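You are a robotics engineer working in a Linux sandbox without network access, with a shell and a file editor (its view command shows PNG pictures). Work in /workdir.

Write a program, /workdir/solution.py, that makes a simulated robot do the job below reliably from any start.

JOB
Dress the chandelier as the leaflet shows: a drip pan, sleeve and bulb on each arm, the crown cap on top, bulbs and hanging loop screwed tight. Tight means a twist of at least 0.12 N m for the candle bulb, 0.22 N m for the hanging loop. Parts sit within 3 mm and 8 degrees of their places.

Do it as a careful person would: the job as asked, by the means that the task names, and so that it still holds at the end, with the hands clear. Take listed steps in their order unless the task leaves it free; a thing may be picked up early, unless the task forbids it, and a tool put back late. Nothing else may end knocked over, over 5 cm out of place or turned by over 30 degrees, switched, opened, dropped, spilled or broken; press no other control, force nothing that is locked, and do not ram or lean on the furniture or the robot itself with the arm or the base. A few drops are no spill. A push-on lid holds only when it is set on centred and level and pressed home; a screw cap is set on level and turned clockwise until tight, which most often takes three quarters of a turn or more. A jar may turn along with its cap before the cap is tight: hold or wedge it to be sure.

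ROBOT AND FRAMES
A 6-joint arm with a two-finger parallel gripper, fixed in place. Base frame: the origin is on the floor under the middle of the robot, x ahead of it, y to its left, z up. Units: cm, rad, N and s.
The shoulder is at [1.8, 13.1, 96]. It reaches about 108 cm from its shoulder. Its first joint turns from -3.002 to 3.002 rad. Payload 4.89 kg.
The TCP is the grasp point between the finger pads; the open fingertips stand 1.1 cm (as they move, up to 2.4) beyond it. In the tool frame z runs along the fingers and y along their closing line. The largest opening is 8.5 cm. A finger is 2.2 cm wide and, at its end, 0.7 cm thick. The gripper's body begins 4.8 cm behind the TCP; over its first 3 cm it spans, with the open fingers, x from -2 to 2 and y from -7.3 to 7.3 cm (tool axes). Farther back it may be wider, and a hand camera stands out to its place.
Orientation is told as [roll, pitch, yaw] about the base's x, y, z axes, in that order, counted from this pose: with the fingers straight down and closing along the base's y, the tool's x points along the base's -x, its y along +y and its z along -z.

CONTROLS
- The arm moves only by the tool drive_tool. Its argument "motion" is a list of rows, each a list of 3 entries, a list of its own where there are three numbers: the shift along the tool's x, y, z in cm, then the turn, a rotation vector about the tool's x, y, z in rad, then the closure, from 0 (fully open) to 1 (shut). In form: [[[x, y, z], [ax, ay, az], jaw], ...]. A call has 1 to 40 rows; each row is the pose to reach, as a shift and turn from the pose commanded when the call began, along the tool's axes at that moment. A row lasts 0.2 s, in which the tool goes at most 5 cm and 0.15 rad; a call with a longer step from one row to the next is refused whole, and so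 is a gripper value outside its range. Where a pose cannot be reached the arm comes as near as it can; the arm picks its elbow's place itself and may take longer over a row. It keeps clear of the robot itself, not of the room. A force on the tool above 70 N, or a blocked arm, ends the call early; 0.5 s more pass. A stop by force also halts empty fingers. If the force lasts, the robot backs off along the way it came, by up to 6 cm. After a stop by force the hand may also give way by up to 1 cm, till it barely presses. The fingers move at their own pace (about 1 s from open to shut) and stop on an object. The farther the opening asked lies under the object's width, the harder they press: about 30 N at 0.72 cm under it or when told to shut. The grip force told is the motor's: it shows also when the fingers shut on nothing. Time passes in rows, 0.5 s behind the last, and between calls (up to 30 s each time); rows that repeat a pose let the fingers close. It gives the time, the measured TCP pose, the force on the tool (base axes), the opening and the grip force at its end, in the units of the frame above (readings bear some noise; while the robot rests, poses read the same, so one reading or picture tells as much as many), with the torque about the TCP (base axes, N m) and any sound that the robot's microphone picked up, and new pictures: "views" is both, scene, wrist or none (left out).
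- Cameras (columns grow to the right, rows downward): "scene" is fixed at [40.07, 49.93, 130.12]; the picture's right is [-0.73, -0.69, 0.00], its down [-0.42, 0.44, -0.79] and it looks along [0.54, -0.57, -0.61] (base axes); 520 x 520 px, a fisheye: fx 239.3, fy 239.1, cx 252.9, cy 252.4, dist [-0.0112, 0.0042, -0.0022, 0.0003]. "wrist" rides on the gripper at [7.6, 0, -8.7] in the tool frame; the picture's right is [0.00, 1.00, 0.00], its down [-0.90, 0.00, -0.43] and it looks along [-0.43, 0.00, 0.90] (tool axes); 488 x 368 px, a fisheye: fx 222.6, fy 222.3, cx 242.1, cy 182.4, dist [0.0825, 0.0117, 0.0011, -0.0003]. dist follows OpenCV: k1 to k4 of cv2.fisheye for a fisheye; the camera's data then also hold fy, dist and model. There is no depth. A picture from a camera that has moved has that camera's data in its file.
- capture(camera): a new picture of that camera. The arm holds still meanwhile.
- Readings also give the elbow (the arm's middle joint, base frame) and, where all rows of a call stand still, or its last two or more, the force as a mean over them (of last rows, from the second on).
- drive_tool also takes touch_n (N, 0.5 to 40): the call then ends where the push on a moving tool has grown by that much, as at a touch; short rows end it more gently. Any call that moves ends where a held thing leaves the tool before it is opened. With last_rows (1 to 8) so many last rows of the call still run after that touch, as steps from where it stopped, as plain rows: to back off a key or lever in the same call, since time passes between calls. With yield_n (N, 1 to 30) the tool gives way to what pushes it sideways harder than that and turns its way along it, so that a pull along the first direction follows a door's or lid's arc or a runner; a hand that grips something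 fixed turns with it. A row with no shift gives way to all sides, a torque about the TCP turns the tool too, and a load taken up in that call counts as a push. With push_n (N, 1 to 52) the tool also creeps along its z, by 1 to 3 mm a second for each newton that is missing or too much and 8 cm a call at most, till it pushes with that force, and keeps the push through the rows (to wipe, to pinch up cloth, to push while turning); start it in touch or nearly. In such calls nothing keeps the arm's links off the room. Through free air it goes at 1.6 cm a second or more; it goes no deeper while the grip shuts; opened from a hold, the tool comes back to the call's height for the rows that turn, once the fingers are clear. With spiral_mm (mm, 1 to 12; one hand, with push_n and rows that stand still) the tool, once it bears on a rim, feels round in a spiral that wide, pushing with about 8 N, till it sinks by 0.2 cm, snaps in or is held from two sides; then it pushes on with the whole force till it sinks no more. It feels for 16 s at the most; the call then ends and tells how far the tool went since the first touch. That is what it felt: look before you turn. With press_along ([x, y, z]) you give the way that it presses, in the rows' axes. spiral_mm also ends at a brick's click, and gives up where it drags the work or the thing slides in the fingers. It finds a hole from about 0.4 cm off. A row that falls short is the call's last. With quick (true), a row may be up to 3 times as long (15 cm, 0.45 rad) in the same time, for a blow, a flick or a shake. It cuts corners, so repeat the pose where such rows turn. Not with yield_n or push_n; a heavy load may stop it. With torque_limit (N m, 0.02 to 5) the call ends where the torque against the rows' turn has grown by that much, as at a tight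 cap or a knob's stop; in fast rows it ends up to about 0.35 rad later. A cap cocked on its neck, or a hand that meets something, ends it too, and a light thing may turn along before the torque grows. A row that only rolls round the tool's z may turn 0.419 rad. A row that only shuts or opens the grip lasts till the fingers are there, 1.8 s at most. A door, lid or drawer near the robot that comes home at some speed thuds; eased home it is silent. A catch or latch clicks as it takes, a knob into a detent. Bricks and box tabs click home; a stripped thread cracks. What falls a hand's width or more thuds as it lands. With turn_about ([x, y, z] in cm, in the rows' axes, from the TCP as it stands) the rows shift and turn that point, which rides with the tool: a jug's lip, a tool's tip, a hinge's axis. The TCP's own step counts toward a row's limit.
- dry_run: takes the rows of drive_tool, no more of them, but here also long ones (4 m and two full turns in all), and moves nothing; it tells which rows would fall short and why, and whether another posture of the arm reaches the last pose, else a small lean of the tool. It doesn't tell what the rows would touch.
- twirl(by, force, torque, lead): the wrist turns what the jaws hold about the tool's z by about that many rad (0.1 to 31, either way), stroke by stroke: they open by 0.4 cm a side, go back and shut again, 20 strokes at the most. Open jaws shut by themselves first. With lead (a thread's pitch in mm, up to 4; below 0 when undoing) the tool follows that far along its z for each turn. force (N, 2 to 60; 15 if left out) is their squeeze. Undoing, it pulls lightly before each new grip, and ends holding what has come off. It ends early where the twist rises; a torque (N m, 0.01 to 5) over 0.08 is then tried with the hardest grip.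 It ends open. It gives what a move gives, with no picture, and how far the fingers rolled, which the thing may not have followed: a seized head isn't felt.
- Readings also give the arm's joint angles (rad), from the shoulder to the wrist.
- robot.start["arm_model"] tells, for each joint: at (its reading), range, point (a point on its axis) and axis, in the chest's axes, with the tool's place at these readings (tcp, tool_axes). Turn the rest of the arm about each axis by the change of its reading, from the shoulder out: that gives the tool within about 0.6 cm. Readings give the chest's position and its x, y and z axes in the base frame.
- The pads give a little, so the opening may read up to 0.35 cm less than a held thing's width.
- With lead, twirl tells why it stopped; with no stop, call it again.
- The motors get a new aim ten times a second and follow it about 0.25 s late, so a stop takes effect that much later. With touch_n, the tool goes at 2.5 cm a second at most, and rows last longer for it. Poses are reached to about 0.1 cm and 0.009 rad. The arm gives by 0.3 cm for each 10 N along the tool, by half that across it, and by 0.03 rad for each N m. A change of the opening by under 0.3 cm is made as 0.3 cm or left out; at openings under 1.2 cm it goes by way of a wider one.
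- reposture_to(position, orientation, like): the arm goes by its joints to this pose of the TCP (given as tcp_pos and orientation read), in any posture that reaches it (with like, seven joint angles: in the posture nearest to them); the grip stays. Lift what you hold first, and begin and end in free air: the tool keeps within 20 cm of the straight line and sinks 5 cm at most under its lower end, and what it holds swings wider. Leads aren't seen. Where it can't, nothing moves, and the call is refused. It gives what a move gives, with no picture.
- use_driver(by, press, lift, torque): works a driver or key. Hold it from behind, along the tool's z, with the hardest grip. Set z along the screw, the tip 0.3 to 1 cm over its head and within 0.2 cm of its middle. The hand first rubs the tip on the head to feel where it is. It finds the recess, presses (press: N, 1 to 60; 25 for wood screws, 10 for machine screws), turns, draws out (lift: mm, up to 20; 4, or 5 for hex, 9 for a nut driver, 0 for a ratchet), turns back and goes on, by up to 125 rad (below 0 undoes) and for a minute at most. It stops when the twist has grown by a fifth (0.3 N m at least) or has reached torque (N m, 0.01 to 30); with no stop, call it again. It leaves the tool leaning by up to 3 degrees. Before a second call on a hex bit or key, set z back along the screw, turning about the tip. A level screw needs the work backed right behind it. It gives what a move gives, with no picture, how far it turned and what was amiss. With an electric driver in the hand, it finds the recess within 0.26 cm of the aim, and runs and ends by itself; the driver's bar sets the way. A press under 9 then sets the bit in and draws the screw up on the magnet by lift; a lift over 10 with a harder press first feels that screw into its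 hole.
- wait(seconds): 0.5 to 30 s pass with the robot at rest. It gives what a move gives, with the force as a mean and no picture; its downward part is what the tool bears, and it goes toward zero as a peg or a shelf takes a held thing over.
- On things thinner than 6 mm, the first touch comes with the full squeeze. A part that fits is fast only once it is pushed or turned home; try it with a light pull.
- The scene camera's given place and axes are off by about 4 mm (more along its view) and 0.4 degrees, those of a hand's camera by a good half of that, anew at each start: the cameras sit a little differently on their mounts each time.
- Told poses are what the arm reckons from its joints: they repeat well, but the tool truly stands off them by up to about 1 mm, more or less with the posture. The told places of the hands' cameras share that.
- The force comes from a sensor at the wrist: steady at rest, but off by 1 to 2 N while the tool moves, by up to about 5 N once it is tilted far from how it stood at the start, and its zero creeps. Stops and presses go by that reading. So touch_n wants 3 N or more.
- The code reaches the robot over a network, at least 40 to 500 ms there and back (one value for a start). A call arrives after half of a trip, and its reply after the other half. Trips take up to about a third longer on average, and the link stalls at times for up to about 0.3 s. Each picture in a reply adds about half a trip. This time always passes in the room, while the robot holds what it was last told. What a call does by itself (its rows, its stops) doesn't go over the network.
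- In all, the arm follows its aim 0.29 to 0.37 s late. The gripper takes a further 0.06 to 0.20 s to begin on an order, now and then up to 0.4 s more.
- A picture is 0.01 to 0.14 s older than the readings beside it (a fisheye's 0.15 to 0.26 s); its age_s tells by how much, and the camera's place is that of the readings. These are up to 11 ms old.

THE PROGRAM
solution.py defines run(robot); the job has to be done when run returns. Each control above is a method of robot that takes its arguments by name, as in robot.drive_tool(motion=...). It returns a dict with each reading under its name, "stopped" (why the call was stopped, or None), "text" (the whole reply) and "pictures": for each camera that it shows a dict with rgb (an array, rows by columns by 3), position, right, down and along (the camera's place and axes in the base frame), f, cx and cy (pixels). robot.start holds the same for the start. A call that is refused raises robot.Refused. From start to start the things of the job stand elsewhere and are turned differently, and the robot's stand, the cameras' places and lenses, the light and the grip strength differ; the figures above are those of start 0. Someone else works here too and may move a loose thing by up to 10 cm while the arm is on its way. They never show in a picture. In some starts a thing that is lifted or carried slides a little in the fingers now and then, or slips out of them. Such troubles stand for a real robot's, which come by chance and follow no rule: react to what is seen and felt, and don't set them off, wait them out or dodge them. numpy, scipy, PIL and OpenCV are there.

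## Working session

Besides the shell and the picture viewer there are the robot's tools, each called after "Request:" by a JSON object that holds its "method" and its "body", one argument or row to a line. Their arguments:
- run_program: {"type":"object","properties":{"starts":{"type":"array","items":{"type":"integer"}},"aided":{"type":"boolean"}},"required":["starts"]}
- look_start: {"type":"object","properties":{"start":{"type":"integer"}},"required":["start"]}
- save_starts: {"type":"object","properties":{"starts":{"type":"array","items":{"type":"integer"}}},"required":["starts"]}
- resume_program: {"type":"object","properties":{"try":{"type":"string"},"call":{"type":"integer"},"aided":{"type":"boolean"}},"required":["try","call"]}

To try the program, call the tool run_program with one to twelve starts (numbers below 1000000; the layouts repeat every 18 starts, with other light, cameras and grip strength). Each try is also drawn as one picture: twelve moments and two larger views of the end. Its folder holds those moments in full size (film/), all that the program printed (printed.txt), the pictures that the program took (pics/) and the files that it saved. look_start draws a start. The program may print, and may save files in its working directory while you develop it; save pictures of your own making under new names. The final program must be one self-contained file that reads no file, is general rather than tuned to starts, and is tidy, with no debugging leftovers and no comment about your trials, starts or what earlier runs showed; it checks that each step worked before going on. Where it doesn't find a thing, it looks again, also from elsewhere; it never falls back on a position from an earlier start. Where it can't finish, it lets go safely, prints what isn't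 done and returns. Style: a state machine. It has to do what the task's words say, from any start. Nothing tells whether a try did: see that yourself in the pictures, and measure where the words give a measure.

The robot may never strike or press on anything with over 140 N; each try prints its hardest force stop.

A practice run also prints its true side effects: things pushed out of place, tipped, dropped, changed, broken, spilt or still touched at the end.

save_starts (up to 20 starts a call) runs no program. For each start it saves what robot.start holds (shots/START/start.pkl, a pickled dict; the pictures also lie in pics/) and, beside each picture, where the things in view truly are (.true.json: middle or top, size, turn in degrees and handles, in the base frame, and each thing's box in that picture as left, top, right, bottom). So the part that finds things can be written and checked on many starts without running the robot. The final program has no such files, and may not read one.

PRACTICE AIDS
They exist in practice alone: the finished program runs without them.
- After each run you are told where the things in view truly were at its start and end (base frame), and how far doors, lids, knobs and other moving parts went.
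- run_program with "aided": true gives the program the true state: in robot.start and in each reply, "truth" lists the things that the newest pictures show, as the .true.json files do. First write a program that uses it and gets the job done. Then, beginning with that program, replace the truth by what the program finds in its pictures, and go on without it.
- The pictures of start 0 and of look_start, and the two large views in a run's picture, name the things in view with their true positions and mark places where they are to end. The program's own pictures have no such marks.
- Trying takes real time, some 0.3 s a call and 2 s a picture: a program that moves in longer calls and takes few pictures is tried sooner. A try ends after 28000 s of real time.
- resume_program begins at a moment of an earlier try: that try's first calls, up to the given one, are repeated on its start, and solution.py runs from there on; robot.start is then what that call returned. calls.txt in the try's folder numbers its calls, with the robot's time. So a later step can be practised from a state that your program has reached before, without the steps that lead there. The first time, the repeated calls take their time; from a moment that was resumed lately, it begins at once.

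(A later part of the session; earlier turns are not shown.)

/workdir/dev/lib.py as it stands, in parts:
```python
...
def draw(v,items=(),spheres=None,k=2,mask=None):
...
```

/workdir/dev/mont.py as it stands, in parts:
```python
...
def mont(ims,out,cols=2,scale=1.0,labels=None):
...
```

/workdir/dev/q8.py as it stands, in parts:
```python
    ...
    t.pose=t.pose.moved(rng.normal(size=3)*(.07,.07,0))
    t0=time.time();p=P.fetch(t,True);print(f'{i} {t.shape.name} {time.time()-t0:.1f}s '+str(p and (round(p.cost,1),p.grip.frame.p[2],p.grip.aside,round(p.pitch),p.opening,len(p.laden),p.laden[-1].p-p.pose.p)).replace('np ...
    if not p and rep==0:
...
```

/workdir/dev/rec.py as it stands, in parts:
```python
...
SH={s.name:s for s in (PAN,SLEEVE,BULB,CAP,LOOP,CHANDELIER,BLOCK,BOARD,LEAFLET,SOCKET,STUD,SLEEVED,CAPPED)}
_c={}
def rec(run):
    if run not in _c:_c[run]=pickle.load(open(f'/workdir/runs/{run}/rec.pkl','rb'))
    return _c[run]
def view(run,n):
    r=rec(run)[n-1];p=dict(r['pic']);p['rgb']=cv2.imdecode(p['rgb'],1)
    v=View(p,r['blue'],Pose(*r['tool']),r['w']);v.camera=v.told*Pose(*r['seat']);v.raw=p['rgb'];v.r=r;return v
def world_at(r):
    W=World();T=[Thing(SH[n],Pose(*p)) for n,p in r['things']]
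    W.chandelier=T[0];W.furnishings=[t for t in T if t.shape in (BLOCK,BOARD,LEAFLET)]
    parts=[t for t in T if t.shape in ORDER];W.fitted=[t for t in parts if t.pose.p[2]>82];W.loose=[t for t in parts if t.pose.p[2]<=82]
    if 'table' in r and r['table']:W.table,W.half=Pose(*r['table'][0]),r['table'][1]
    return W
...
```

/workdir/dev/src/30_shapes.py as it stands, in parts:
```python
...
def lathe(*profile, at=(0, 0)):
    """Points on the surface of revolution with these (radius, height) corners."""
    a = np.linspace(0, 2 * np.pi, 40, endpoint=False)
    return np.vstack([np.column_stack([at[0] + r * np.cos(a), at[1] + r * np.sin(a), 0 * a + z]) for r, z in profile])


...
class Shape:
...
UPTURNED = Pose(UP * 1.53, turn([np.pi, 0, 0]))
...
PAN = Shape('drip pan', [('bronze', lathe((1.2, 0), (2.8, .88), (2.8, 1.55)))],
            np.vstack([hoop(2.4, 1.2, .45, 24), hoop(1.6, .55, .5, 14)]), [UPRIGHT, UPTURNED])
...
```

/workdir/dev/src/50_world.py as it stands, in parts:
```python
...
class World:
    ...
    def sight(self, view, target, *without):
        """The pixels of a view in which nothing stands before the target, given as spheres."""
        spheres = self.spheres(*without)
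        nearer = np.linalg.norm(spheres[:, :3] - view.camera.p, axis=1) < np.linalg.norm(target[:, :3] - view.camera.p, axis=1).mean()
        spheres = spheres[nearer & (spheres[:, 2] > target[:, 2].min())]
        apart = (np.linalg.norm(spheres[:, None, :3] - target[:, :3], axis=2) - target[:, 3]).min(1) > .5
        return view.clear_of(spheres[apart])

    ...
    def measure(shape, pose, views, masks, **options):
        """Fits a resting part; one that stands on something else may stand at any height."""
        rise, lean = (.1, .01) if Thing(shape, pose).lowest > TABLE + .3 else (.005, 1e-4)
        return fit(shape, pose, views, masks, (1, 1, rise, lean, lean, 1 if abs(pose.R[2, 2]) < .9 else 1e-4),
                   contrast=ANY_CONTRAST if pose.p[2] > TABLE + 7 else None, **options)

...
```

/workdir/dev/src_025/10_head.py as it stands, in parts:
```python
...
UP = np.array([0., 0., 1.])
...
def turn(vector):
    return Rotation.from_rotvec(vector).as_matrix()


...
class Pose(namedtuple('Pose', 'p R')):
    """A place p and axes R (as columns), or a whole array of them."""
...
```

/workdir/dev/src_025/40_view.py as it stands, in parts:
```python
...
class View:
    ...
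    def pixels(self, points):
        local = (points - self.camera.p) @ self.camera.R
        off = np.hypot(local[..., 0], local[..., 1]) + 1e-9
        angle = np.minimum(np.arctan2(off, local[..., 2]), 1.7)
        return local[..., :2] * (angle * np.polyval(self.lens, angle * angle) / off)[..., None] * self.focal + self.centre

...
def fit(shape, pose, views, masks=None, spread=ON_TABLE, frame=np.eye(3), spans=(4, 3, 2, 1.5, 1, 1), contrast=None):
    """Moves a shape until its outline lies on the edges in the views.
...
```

```bash
cd /workdir/dev; cat patch.py; echo -----; cat patch2.py; echo -----; cat odd.py; echo ----; cat drops.py; echo ----; cat ed.py; echo ----; cat rec.py; echo ----; cat par.sh; ls /workdir /workdir/tries 2>/dev/null | head -80
```

```text
# ================= development only
import pickle, sys, time, traceback
np.set_printoptions(precision=2, suppress=True, linewidth=250)
_log = open('log.txt', 'w'); _rec = []; _S = dict(pic=0, call=0, state='', truth=None, clock=0, job=None)
def L(*a): print(*a, file=_log, flush=True)
class _Robot:
    def __init__(s, r): s.r, s.start, s.Refused = r, r.start, r.Refused
    def __getattr__(s, n):
        def f(**k):
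            rep = getattr(s.r, n)(**k); _S['call'] += 1; _S['rep'] = rep
            if rep.get('truth'): _S['truth'] = rep['truth']
            if 'clock' in rep: _S['clock'] = rep['clock']
            if 'leant' in rep.get('text', ''): L('   LEANT', rep['text'][rep['text'].index('leant') - 14:][:70].replace(chr(10), ' '), rep['joint angles'])
            if rep.get('sound'): L('   SOUND', rep['sound'])
            if n == 'capture': _S['pic'] += 1; _S['picture'] = rep['pictures']['wrist']
            return rep
        return f
def _truth(name, p):
    c = [t for t in _S['truth'] or [] if t['name'] == name]
    if not c: return ''
    t = min(c, key=lambda t: np.linalg.norm(t['centre'] - p)); return f"T{t['centre']} {t['yaw']} {t['tilt']} d={t['centre'] - p}"
_MID = {'drip pan': .8, 'candle sleeve': 3.55, 'candle bulb': 4.85, 'crown cap': .75, 'hanging loop': 3.}
_send = Arm.send
def send(self, poses, **k):
    ok = _send(self, poses, **k)
    L(f"   #{_S['call']} n{len(poses)}", *[a[:6] for a in k if a != 'press_along'], self.pose.p, 'e', self.pose.p - poses[-1].p, (1000 * turn_of(self.pose.R @ poses[-1].R.T)).round().astype(int), 'F', self.force, 'T', self.torque, 'w', self.opening, self.squeeze, (self.stopped or '').replace('stopped in ','')[:50])
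    return ok
Arm.send = send
def _logged(name, function, get):
    def f(*a, **k):
        r = function(*a, **k); shape, pose = get(*a); m = UP * _MID.get(shape.name, 0)
        L(f"   {name} pic{_S['pic']} {shape.name} match {r.match:.2f} seen {r.seen:.2f} at", r.pose.apply(m), 'moved', r.pose.p - pose.p, np.degrees(turn_of(r.pose.R @ pose.R.T)).round(1), _truth(shape.name, r.pose.apply(m)))
        if _rec: _rec[-1]['fits'].append((shape.name, tuple(pose), tuple(r.pose)))
        return r
    return f
fit_in_hand = _logged('hand', fit_in_hand, lambda s, p, *a: (s, p))
World.measure_nearby = _logged('near', World.measure_nearby, lambda w, t, *a: (t.shape, t.pose))
World.measure_on_post = _logged('post', World.measure_on_post, lambda w, t, *a: (t.shape, t.pose))
_look = Job.look
def look(self):
    v = _look(self); p = dict(_S['picture']); p['rgb'] = cv2.imencode('.png', p['rgb'])[1]
    _rec.append(dict(pic=p, state=_S['state'], tool=tuple(self.arm.pose), w=self.arm.opening, seat=tuple(self.seat), blue=v.blue, fits=[], truth=_S['truth'], call=_S['call'],
                     table=self.world.table and (tuple(self.world.table), self.world.half), held=self.held and tuple(self.held), things=[(t.shape.name, tuple(t.pose)) for t in self.world.things()]))
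    return v
Job.look = look
def _wrap(n):
    state = getattr(Job, n)
    def step(self):
        _S['state'] = n; t = time.process_time()
        L(f"== {n} call {_S['call']} clock {_S['clock']}", self.thing.shape.name if self.thing else '', f'fitted {len(self.world.fitted)}', f'turns {self.turns:.2f} arc {len(self.arc.p)} tilt {np.degrees(np.arccos(min(1, -self.arc.R[0, 2, 2]))):.0f}' if n == 'stroke' else '')
        if n == 'approach': p = self.pick; L(f'   pick aside={self.aside} cost {p.cost:.1f} h {p.grip.frame.p[2]} w {p.grip.width} pitch {p.pitch:.0f} open {p.opening:.1f} at', p.thing.middle)
        try: r = state(self)
        except Exception as e:
            L('!! MISHAP', n, repr(e)); _S['mis'] = _S.get('mis', 0) + 1
            if _S['mis'] >= PATIENCE: self.setbacks = 99
            raise
        if n == 'survey':
            L('   seat', self.seat.p, 1000 * turn_of(self.seat.R), 'chandelier', self.world.chandelier.pose.p, 'loose', len(self.world.loose), 'pics', _S['pic'], 'awkward', [(t.shape.name, t.middle) for t in self.awkward])
        if n == 'stroke' and not self.thing.slack: L(f'   TIGHT turns {self.turns:.2f}')
        if time.process_time() - t > 3: L(f'   cpu {time.process_time() - t:.0f}')
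        return r
    step.__name__ = n; setattr(Job, n, step)
for _n in 'survey choose approach grip tow carry set_down align insert check embrace stroke recover finish'.split(): _wrap(_n)
def run(robot):
    try: Job(_Robot(robot)).run()
    except Exception: L(traceback.format_exc()); print(traceback.format_exc()[-600:])
    pickle.dump(_rec, open('rec.pkl', 'wb'))
-----
_rng = np.random.default_rng(int(time.time() * 1e6) % 99991)
_carry, _survey = Job.carry, Job.survey
def carry(self):
    _S['drops'] = _S.get('drops', 0)
    if not self.aside and _S['drops'] < 9 and _rng.random() < {PAN: .5, SLEEVE: .2, BULB: .2, CAP: .7, LOOP: .6}[self.thing.shape]:
        ends = self.planner.deliveries(self.thing, self.held, self.pick.grip.width); space, opening, load = self.situation(); self.arm.anchor()
        legs = ends and space.route(self.arm.aim, ends[0].look, opening, load)
        if legs:
            poses = [leg.at(i) for leg in legs for i in range(1, len(leg.p))]; self.arm.follow(poses[:_rng.integers(1, len(poses) + 1)][::-2][::-1])
            L('DROP', self.thing.shape.name, self.arm.pose.p, 'tilt', np.degrees(np.arccos((self.arm.pose * self.held).R[2, 2])).round()); self.arm.jaws(opening + .8); _S['drops'] += 1; self.venture = None
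            raise Mishap('dropped')
    return _carry(self)
def survey(self):
    r = _survey(self); _S['rep'] = rep = self.robot.capture(camera='scene') if False else _S['rep']
    for t in _S['truth'] or []:
        if t['name'] in _MID:
            c = [(np.linalg.norm(x.pose.apply(UP * _MID[x.shape.name]) - t['centre']), x) for x in self.world.loose + self.world.fitted if x.shape.name == t['name']]
            d = min([x[0] for x in c] + [99]); odd = min(abs(t['tilt'] - a) for a in {'candle sleeve': (0, 90, 180), 'candle bulb': (0, 90), 'hanging loop': (0, 103)}.get(t['name'], (0,))) > 6
            if d > .6 or odd: L('ODD', t['name'], t['centre'], t['tilt'], f'd {d:.1f} pic', _S['pic'])
    return r
def embrace(self):
    self.thing.slack = False
    return self.choose
Job.carry, Job.survey, Job.embrace = carry, survey, embrace
-----
from rec import *
def surveys(run):
    R=rec(run);out=[];cur=[]
    for n,r in enumerate(R,1):
        if r['state']=='survey' and (not cur or r['call']-R[cur[-1]-1]['call']<9):cur.append(n)
        else:
            if cur:out.append(cur)
            cur=[n] if r['state']=='survey' else []
    return out[1:]
def truths(run,ns):
    T=[]
    for n in ns:
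        for t in rec(run)[n-1]['truth'] or []:
            if t['name'] in MID and not any(x['name']==t['name'] and np.linalg.norm(np.array(x['centre'])-t['centre'])<1 for x in T):T.append(t)
    return T
def isodd(t):return t['centre'][2]>70 and min(abs(t['tilt']-a) for a in {'candle sleeve':(0,90,180),'candle bulb':(0,90),'hanging loop':(0,103)}.get(t['name'],(0,)))>6
if __name__=='__main__':
  for s in eval(sys.argv[1]):
    run=f'027_start{s}';last=None;k=0
    for ns in surveys(run):
        T=truths(run,ns[:10]);key=sorted((t['name'],*np.round(t['centre'])) for t in T if isodd(t) or t['name']=='drip pan' and 75.2<t['centre'][2]<83)
        if key==last:continue
        last=key;ns=ns[:14];V=[view(run,n) for n in ns];W=world_at(V[0].r);W.fallen=True;t0=time.time();ok=W.find_parts(V);o=f'{s} pic{ns[0]} n{len(ns)} {ok} {time.time()-t0:.0f}s'
        used=[]
        for t in T:
            c=[(np.linalg.norm(x.pose.apply(UP*MID[x.shape.name])-t['centre']),i,x) for i,x in enumerate(W.loose+W.fitted) if x.shape.name==t['name']]
            d,i,x=min(c) if c else (99,0,None);tl=np.degrees(np.arccos(np.clip(x.pose.R[2,2],-1,1))) if x else -1
            if d<1.5:used.append(x)
            if t['centre'][2]>70 and (isodd(t) or d>.5 or (x.shape in TOPPLES and abs(tl-t['tilt'])>6)):o+=f" | {t['name'].split()[1]} z{t['centre'][2]} t{t['tilt']}: d{d:.1f} t{tl:.0f}"
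        o+=''.join(f" | EXTRA {x.shape.name.split()[1]} {x.middle.round(0)}" for x in W.loose if x not in used)
        print(o,flush=True)
    import rec as RR;RR._c.clear()
----
import glob,re,sys,pickle,numpy as np
for d in sorted(glob.glob(f'/workdir/runs/{sys.argv[1]}_*')):
    R=pickle.load(open(d+'/rec.pkl','rb'));L=open(d+'/log.txt').read().split('\n');call=0;out=[]
    for i,l in enumerate(L):
        m=re.match(r'   #(\d+)',l)
        if m:call=int(m.group(1))
        if l.startswith('DROP'):
            name=' '.join(l.split()[1:3]);p=np.array(re.search(r'\[([^]]*)\]',l).group(1).split(),float);tilt=l.split()[-1]
            before=[r for r in R if r['call']<=call][-1];after=[r for r in R if r['call']>call and r['state']=='survey'][:11]
            old=[np.array(t['centre']) for r in [r for r in R if r['call']<=call][-30:] for t in r['truth'] or [] if t['name']==name]
            new=[t for r in after for t in r['truth'] or [] if t['name']==name and min(np.linalg.norm(o-t['centre']) for o in old)>.7]
            t=new[-1] if new else None
            out.append(f"{name.split()[1]} h{p[2]-74:.0f} t{tilt[:-2]} -> "+(f"d{np.linalg.norm((t['centre']-p)[:2]):.0f} z{t['centre'][2]} t{t['tilt']}" if t else '?'))
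    print(d[-7:],' | '.join(out))
----
def sub(f,a,b,all=False):
    f='/workdir/dev/'+f;s=open(f).read();assert a in s,(f,a[:80]);assert all or s.count(a)==1,(f,'many',a[:80]);open(f,'w').write(s.replace(a,b))
def between(f,a,b,new):
    f='/workdir/dev/'+f;s=open(f).read();i=s.index(a);j=s.index(b,i+1) if b else len(s);open(f,'w').write(s[:i]+new+s[j:])
----
from lib import *
SH={s.name:s for s in (PAN,SLEEVE,BULB,CAP,LOOP,CHANDELIER,BLOCK,BOARD,LEAFLET,SOCKET,STUD,SLEEVED,CAPPED)}
_c={}
def rec(run):
    if run not in _c:_c[run]=pickle.load(open(f'/workdir/runs/{run}/rec.pkl','rb'))
    return _c[run]
def view(run,n):
    r=rec(run)[n-1];p=dict(r['pic']);p['rgb']=cv2.imdecode(p['rgb'],1)
    v=View(p,r['blue'],Pose(*r['tool']),r['w']);v.camera=v.told*Pose(*r['seat']);v.raw=p['rgb'];v.r=r;return v
def world_at(r):
    W=World();T=[Thing(SH[n],Pose(*p)) for n,p in r['things']]
    W.chandelier=T[0];W.furnishings=[t for t in T if t.shape in (BLOCK,BOARD,LEAFLET)]
    parts=[t for t in T if t.shape in ORDER];W.fitted=[t for t in parts if t.pose.p[2]>82];W.loose=[t for t in parts if t.pose.p[2]<=82]
    if 'table' in r and r['table']:W.table,W.half=Pose(*r['table'][0]),r['table'][1]
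    return W
def shown(run,n,k=1.4,things=False):
    v=view(run,n);it=[(SH[s],Pose(*b),(0,0,255)) for s,a,b in v.r['fits']][:2]
    if things:it+=[(SH[s],Pose(*p),(0,255,0)) for s,p in v.r['things']]
    return draw(v,it,k=k)
if __name__=='__main__':
    L=eval(sys.argv[1]);k=float(sys.argv[2]) if len(sys.argv)>2 else 1.
    mont([shown(r,n,k) for r,n in L],'m.png',2 if k>1.1 else 3,1,[f'{r[4:]} {n}' for r,n in L])
----
#!/bin/bash
export OMP_NUM_THREADS=1 OPENBLAS_NUM_THREADS=1
timeout 560 python3 $1 "${2:-range(0,18,2)}" > o1.txt 2>&1 & timeout 560 python3 $1 "${3:-range(1,18,2)}" > o2.txt 2>&1; wait; cat o1.txt o2.txt
/workdir:
data
dev
pics
runs
shots
solution.py
start0
```

```bash
cd /workdir/dev; cp -r src src_027; cat > f1.py <<'E'
from rec import *
import glob,os
for d in eval(sys.argv[1]):
  for run in sorted(os.path.basename(x) for x in glob.glob(f'/workdir/runs/{d}')):
    if not os.path.exists(f'/workdir/runs/{run}/rec.pkl'):continue
    o={}
    for n,r in enumerate(rec(run),1):
        if r['state'] in('approach','grip','set_down') and r['fits'] and r['fits'][0][0] in('drip pan','crown cap'):
            name,a,b=r['fits'][0];sh=SH[name];v=view(run,n);W=world_at(r);pose=Pose(*a)
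            T=[t for t in r['truth'] or [] if t['name']==name and np.linalg.norm((t['centre']-pose.p)[:2])<1.5]
            if not T or T[0]['centre'][2]>80:continue
            th=min((t for t in W.loose+W.fitted if t.shape is sh),key=lambda t:np.linalg.norm(t.pose.p-pose.p));th.pose=pose
            m=[W.sight(v,th.spheres,th)]
            f=W.measure(sh,pose,[v],m);g=W.measure(sh,pose*UPTURNED,[v],m,spans=(8,6,4,3,2,1.5,1,1))
            k=(name[-3:],r['state'][:2],'up' if T[0]['tilt']<6 else 'dn' if T[0]['tilt']>174 else 'ln')
            o.setdefault(k,[]).append((round(f.match-g.match,2),round(f.match,2),round(f.seen,2),n))
    print(run,*[f"{' '.join(k)} n{len(v)} {min(v) if k[2]=='up' else max(v)}".replace('np.float64','').replace('(','').replace(')','') for k,v in sorted(o.items())],sep=' | ',flush=True)
    import rec as RR;RR._c.clear()
E
./par.sh f1.py "['027_*']" "['026_*','025_*']"
```

```text
027_start54 | pan ap up n9 0.03, 0.6, 1.0, 201 | pan gr up n8 0.21, 0.61, 1.0, 108 | pan se up n1 0.33, 0.87, 1.0, 701
027_start55 | pan ap up n5 0.14, 0.57, 1.0, 50 | pan gr up n5 0.2, 0.47, 1.0, 51
027_start56 | cap ap up n1 0.22, 0.76, 1.0, 236 | cap gr up n1 0.34, 0.73, 1.0, 237 | pan ap dn n2 -0.03, 0.55, 1.0, 184 | pan ap up n13 0.16, 0.75, 1.0, 100 | pan gr dn n2 -0.08, 0.48, 1.0, 185 | pan gr up n12 0.23, 0.63, 0.72, 42 | pan se up n1 0.39, 0.88, 1.0, 59
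027_start57 | pan ap up n7 0.17, 0.63, 1.0, 38 | pan gr up n7 0.22, 0.58, 1.0, 39
027_start58 | cap ap up n1 0.23, 0.75, 1.0, 116 | cap gr up n1 0.28, 0.69, 1.0, 117 | pan ap up n6 0.09, 0.57, 1.0, 66 | pan gr up n6 0.21, 0.57, 0.93, 67
027_start59 | cap ap up n1 0.19, 0.76, 1.0, 20 | cap gr up n1 0.46, 0.87, 1.0, 21 | cap se up n1 0.33, 0.82, 1.0, 22 | pan ap dn n3 -0.4, 0.47, 1.0, 347 | pan ap ln n2 0.43, 0.89, 1.0, 133 | pan ap up n5 0.18, 0.81, 1.0, 27 | pan gr dn n3 -0.15, 0.44, 1.0, 172 | pan gr ln n2 0.3, 0.53, 0.72, 158 | pan gr up n5 0.27, 0.65, 1.0, 42 | pan se dn n1 -0.14, 0.48, 1.0, 346
027_start66 | pan ap dn n1 -0.22, 0.47, 1.0, 195 | pan ap ln n2 0.0, 0.47, 1.0, 130 | pan ap up n6 -0.01, 0.66, 1.0, 78 | pan gr dn n1 -0.02, 0.45, 1.0, 196 | pan gr ln n1 -0.04, 0.18, 0.95, 131 | pan gr up n6 0.3, 0.67, 1.0, 79 | pan se ln n1 -0.07, 0.49, 1.0, 132
027_start69 | pan ap dn n2 -0.11, 0.48, 1.0, 175 | pan ap up n6 0.21, 0.73, 1.0, 132 | pan gr dn n2 -0.09, 0.46, 1.0, 176 | pan gr up n6 0.22, 0.71, 1.0, 88
026_start42 | cap ap up n1 0.25, 0.83, 1.0, 116 | cap gr up n1 0.25, 0.67, 1.0, 117 | pan ap up n4 0.23, 0.84, 1.0, 49 | pan gr up n4 0.29, 0.68, 1.0, 50
026_start47 | cap ap up n1 0.25, 0.74, 1.0, 95 | cap gr up n1 0.43, 0.86, 1.0, 96 | pan ap up n5 0.08, 0.82, 1.0, 19 | pan gr up n4 0.25, 0.77, 1.0, 44
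026_start48 | cap ap up n1 0.16, 0.91, 1.0, 101 | cap gr up n1 0.32, 0.73, 1.0, 102 | pan ap up n4 0.18, 0.62, 1.0, 50 | pan gr up n4 0.2, 0.57, 0.96, 51 | pan se up n1 0.36, 0.82, 1.0, 56
026_start50 | cap ap up n1 -0.01, 0.91, 1.0, 104 | cap gr up n1 0.27, 0.71, 1.0, 105 | pan ap up n4 0.25, 0.85, 1.0, 35 | pan gr up n4 0.3, 0.71, 0.99, 36
026_start51 | cap ap up n1 0.01, 0.9, 1.0, 105 | cap gr up n1 0.4, 0.84, 1.0, 106 | pan ap up n4 0.17, 0.63, 1.0, 53 | pan gr up n4 0.26, 0.64, 1.0, 54
026_start52 | cap ap up n1 0.2, 0.72, 1.0, 81 | cap gr up n1 0.41, 0.82, 1.0, 82 | pan ap up n4 0.23, 0.83, 1.0, 33 | pan gr up n4 0.3, 0.7, 1.0, 34
025_start18 | cap ap up n1 0.21, 0.73, 1.0, 95 | cap gr up n1 0.35, 0.77, 1.0, 96 | pan ap up n4 0.36, 0.82, 1.0, 28 | pan gr up n4 0.22, 0.59, 1.0, 40
025_start20 | cap ap up n1 0.22, 0.72, 1.0, 87 | cap gr up n1 0.35, 0.75, 1.0, 88 | pan ap up n5 0.22, 0.83, 1.0, 39 | pan gr up n5 0.2, 0.59, 1.0, 40 | pan se up n1 0.35, 0.81, 1.0, 26
025_start24
025_start25 | cap ap up n2 0.23, 0.76, 1.0, 18 | cap gr up n2 0.42, 0.83, 1.0, 82 | cap se up n1 0.22, 0.73, 1.0, 20 | pan ap up n4 0.18, 0.83, 1.0, 25 | pan gr up n4 0.28, 0.72, 1.0, 30
025_start27 | cap ap up n1 0.23, 0.75, 1.0, 85 | cap gr up n1 0.44, 0.84, 1.0, 86 | pan ap up n4 0.22, 0.85, 1.0, 25 | pan gr up n4 0.24, 0.63, 1.0, 34
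025_start30 | pan ap up n3 0.0, 0.67, 1.0, 42 | pan gr up n3 0.35, 0.72, 1.0, 43
025_start31 | cap ap up n1 -0.0, 0.8, 1.0, 111 | cap gr up n1 0.39, 0.83, 1.0, 112 | pan ap up n5 0.27, 0.86, 1.0, 45 | pan gr up n5 0.23, 0.64, 0.97, 46
025_start32
025_start33
```

```bash
cd /workdir/dev; cat > f2.py <<'E'
from rec import *
L=[('027_start55',50),('027_start55',51),('027_start56',184),('027_start56',185),('027_start66',196),('027_start69',176)]
I=[]
for run,n in L:
    r=rec(run)[n-1];name,a,b=r['fits'][0];sh=SH[name];v=view(run,n);W=world_at(r);pose=Pose(*a)
    th=min((t for t in W.loose+W.fitted if t.shape is sh),key=lambda t:np.linalg.norm(t.pose.p-pose.p));th.pose=pose
    m=[W.sight(v,th.spheres,th)]
    f=W.measure(sh,pose,[v],m);g=W.measure(sh,pose*UPTURNED,[v],m,spans=(8,6,4,3,2,1.5,1,1))
    print(run,n,round(f.match,2),round(g.match,2),[(t['centre'],t['tilt']) for t in r['truth'] if t['name']==name and np.linalg.norm((t['centre']-pose.p)[:2])<1.5])
    im=draw(v,[(sh,f.pose,(0,0,255)),(sh,g.pose,(0,255,0))],k=3);c=(v.pixels(th.middle)*3).astype(int)
    im=cv2.copyMakeBorder(im,300,300,300,300,0);I.append(im[c[1]+60:c[1]+540,c[0]+60:c[0]+540])
mont(I,'m.png',3,1,[f'{r[4:]} {n}' for r,n in L])
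E
python3 f2.py
```

```text
027_start55 50 0.57 0.43 [([63.7, -14.8, 74.8], 0)]
027_start55 51 0.47 0.27 [([63.7, -14.8, 74.8], 0)]
027_start56 184 0.55 0.57 [([55.9, -9.2, 74.8], 180)]
027_start56 185 0.48 0.56 [([55.9, -9.2, 74.8], 180)]
027_start66 196 0.45 0.47 [([89.8, -39.6, 74.8], 180)]
027_start69 176 0.46 0.55 [([76.3, -53.5, 74.8], 180)]
```

View /workdir/dev/m.png

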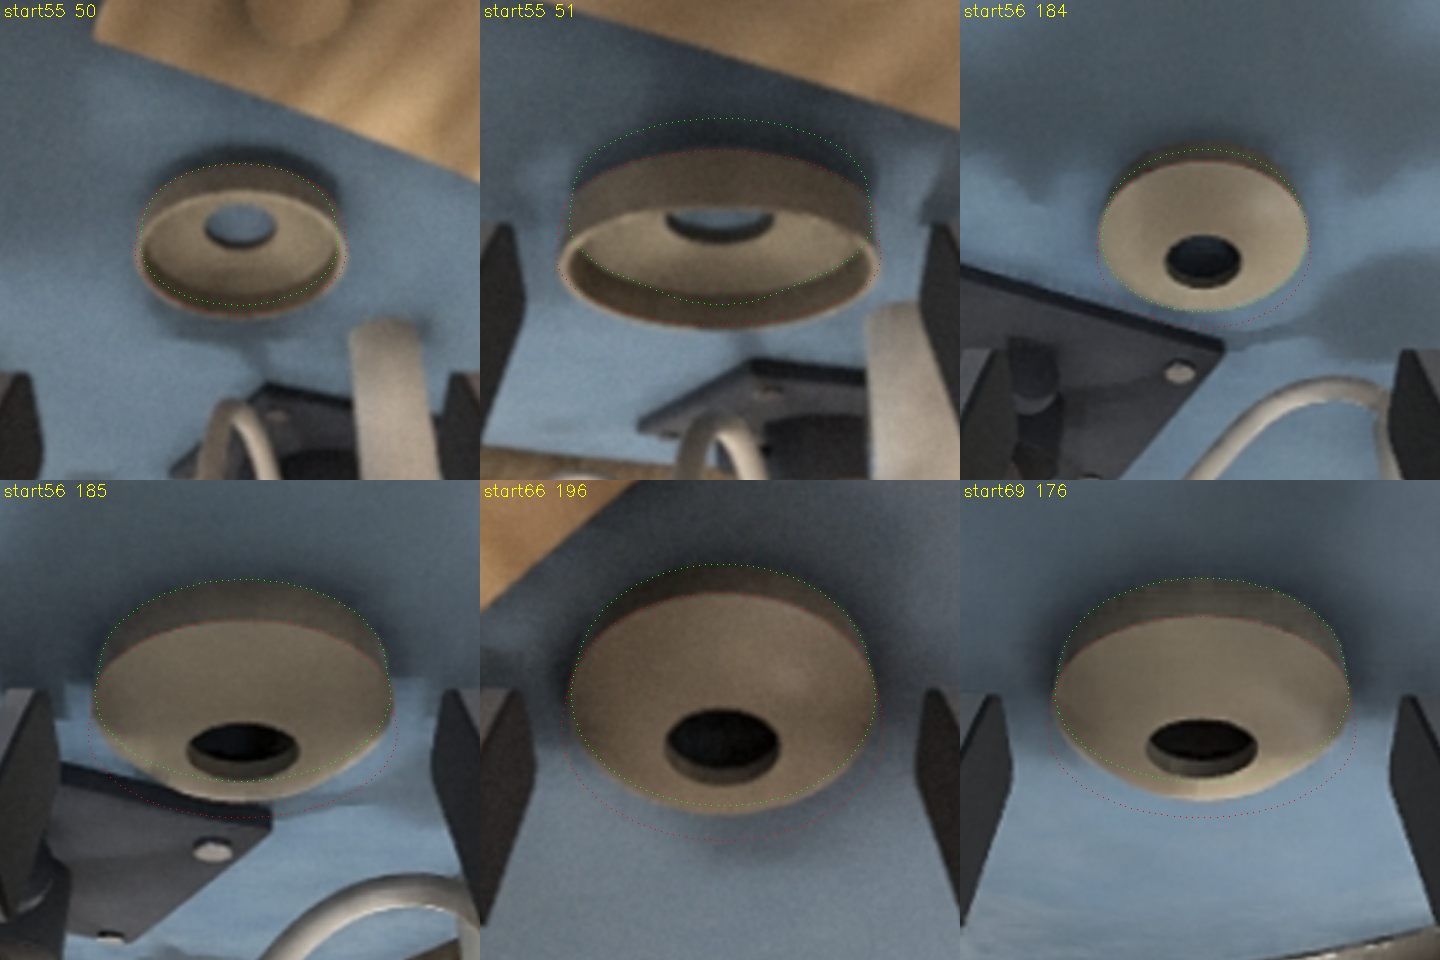

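```bash
cd /workdir/dev; cat > f3.py <<'E'
from rec import *
import glob,os
D=[]
for run in ['027_start56','027_start59','027_start66','027_start69','027_start55']:
    for n,r in enumerate(rec(run),1):
        if r['state'] in('approach','grip','set_down') and r['fits'] and r['fits'][0][0]=='drip pan':
            name,a,b=r['fits'][0];pose=Pose(*a)
            T=[t for t in r['truth'] or [] if t['name']==name and np.linalg.norm((t['centre']-pose.p)[:2])<1.5]
            if not T or T[0]['centre'][2]>75 or 6<T[0]['tilt']<174:continue
            dn=T[0]['tilt']>90
            if not dn and run not in('027_start55','027_start69'):continue
            v=view(run,n);W=world_at(r);th=min((t for t in W.loose+W.fitted if t.shape is PAN),key=lambda t:np.linalg.norm(t.pose.p-pose.p));th.pose=pose
            D.append((dn,v,[W.sight(v,th.spheres,th)],Pose(np.array([*T[0]['centre'][:2],74.]),np.eye(3))))
    import rec as RR;RR._c.clear()
print(sum(d[0] for d in D),len(D))
for r0,r1,z1,z2 in [(1.2,2.8,.88,1.55),(1.4,2.8,.88,1.55),(1.5,2.8,.88,1.55),(1.6,2.8,.88,1.55),(1.7,2.8,.88,1.55),(1.5,2.8,.82,1.55),(1.5,2.8,.94,1.55),(1.5,2.77,.88,1.55),(1.5,2.83,.88,1.55),(1.5,2.8,.88,1.6),(1.5,2.8,.92,1.6),(1.5,2.8,.88,1.5)]:
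    S=Shape('p',[('bronze',lathe((r0,0),(r1,z1),(r1,z2)))],PAN.spheres,PAN.rests);U=Pose(UP*z2,turn([np.pi,0,0]))
    m=np.array([(dn,fit(S,p,[v],k,spans=(8,6,4,3,2,1.5,1,1)).match,fit(S,p*U,[v],k,spans=(8,6,4,3,2,1.5,1,1)).match) for dn,v,k,p in D]);dn=m[:,0]>0
    print(r0,r1,z1,z2,'up',m[~dn,1].mean().round(3),m[~dn,1].min().round(2),(m[~dn,1]-m[~dn,2]).min().round(2),'dn',m[dn,2].mean().round(3),m[dn,2].min().round(2),(m[dn,2]-m[dn,1]).min().round(2))
E
python3 f3.py
```

```text
17 39
1.2 2.8 0.88 1.55 up 0.715 0.47 0.13 dn 0.7 0.49 0.03
1.4 2.8 0.88 1.55 up 0.715 0.47 0.13 dn 0.692 0.49 0.02
1.5 2.8 0.88 1.55 up 0.715 0.48 0.13 dn 0.69 0.49 0.01
1.6 2.8 0.88 1.55 up 0.716 0.49 0.12 dn 0.691 0.49 0.01
1.7 2.8 0.88 1.55 up 0.714 0.46 0.09 dn 0.693 0.49 0.01
1.5 2.8 0.82 1.55 up 0.726 0.53 0.14 dn 0.722 0.51 0.03
1.5 2.8 0.94 1.55 up 0.702 0.44 0.1 dn 0.673 0.45 -0.0
1.5 2.77 0.88 1.55 up 0.652 0.49 0.11 dn 0.631 0.44 -0.01
1.5 2.83 0.88 1.55 up 0.762 0.47 0.11 dn 0.729 0.51 0.01
1.5 2.8 0.88 1.6 up 0.758 0.54 0.18 dn 0.716 0.5 -0.0
1.5 2.8 0.92 1.6 up 0.741 0.51 0.15 dn 0.694 0.49 -0.01
1.5 2.8 0.88 1.5 up 0.678 0.46 0.08 dn 0.676 0.44 -0.02
```

```bash
cd /workdir/dev; cat > f4.py <<'E'
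from rec import *
import glob,os
name=eval(sys.argv[1]);SHP=SH[name]
D=[]
for run in ['027_start56','027_start59','027_start66','027_start69','027_start55','027_start58','026_start42','026_start47','026_start48','026_start50','026_start51','026_start52','025_start25','025_start27']:
    k=0
    for n,r in enumerate(rec(run),1):
        if r['state'] in('approach','grip','set_down') and r['fits'] and r['fits'][0][0]==name:
            _,a,b=r['fits'][0];pose=Pose(*a)
            T=[t for t in r['truth'] or [] if t['name']==name and np.linalg.norm((t['centre']-pose.p)[:2])<1.5]
            if not T or T[0]['centre'][2]>75 or 6<T[0]['tilt']<174:continue
            dn=T[0]['tilt']>90;k+=not dn
            if not dn and k>3:continue
            v=view(run,n);W=world_at(r);th=min((t for t in W.loose+W.fitted if t.shape is SHP),key=lambda t:np.linalg.norm(t.pose.p-pose.p));th.pose=pose
            D.append((dn,v,[W.sight(v,th.spheres,th)],Pose(np.array([*T[0]['centre'][:2],74.]),np.eye(3))))
    import rec as RR;RR._c.clear()
print(sum(d[0] for d in D),len(D))
def prof(x):return [(x[0],0),(x[1],x[2]),(x[1],x[3])] if SHP is PAN else [(x[1],0),(x[1],x[2]),(x[0],x[3])]
def ev(x,both=False):
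    S=Shape('p',[('bronze',lathe(*prof(x)))],SHP.spheres,SHP.rests);U=Pose(UP*x[3],turn([np.pi,0,0]))
    m=np.array([fit(S,p*U if dn^both else p,[v],k,spans=(6,4,3,2,1.5,1,1)).match for dn,v,k,p in D]);return m
x=np.array([1.5,2.83,.85,1.6] if SHP is PAN else [.9,2.36,.9,1.5]);dn=np.array([d[0] for d in D]);best=ev(x).mean();print(best)
for st in (2,1,1,.5):
    for i,s in enumerate((.1,.015,.03,.03)):
        for sg in (1,-1):
            while True:
                y=x.copy();y[i]+=sg*s*st;e=ev(y).mean()
                if e>best+1e-4:x,best=y,e
                else:break
    print(x.round(3),round(best,3),flush=True)
m,o=ev(x),ev(x,True)
print('up',m[~dn].mean().round(2),m[~dn].min().round(2),np.sort((m-o)[~dn])[:5].round(2))
if dn.any():print('dn',m[dn].mean().round(2),m[dn].min().round(2),np.sort((m-o)[dn])[:5].round(2))
E
./par.sh f4.py "'drip pan'" "'crown cap'"
```

```text
17 59
0.8240902628500182
[1.9  2.83 0.79 1.6 ] 0.84
[1.9   2.815 0.76  1.6  ] 0.857
[1.9   2.815 0.76  1.6  ] 0.857
[1.9   2.808 0.73  1.6  ] 0.859
up 0.87 0.7 [-0.02  0.06  0.06  0.07  0.08]
dn 0.84 0.67 [0.24 0.24 0.26 0.29 0.31]
0 24
0.7878748792059233
[0.9  2.39 0.9  1.5 ] 0.818
[0.9  2.39 0.9  1.5 ] 0.818
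[0.9  2.39 0.9  1.5 ] 0.818
[0.9   2.382 0.915 1.5  ] 0.821
up 0.82 0.68 [0.09 0.16 0.17 0.18 0.19]
```

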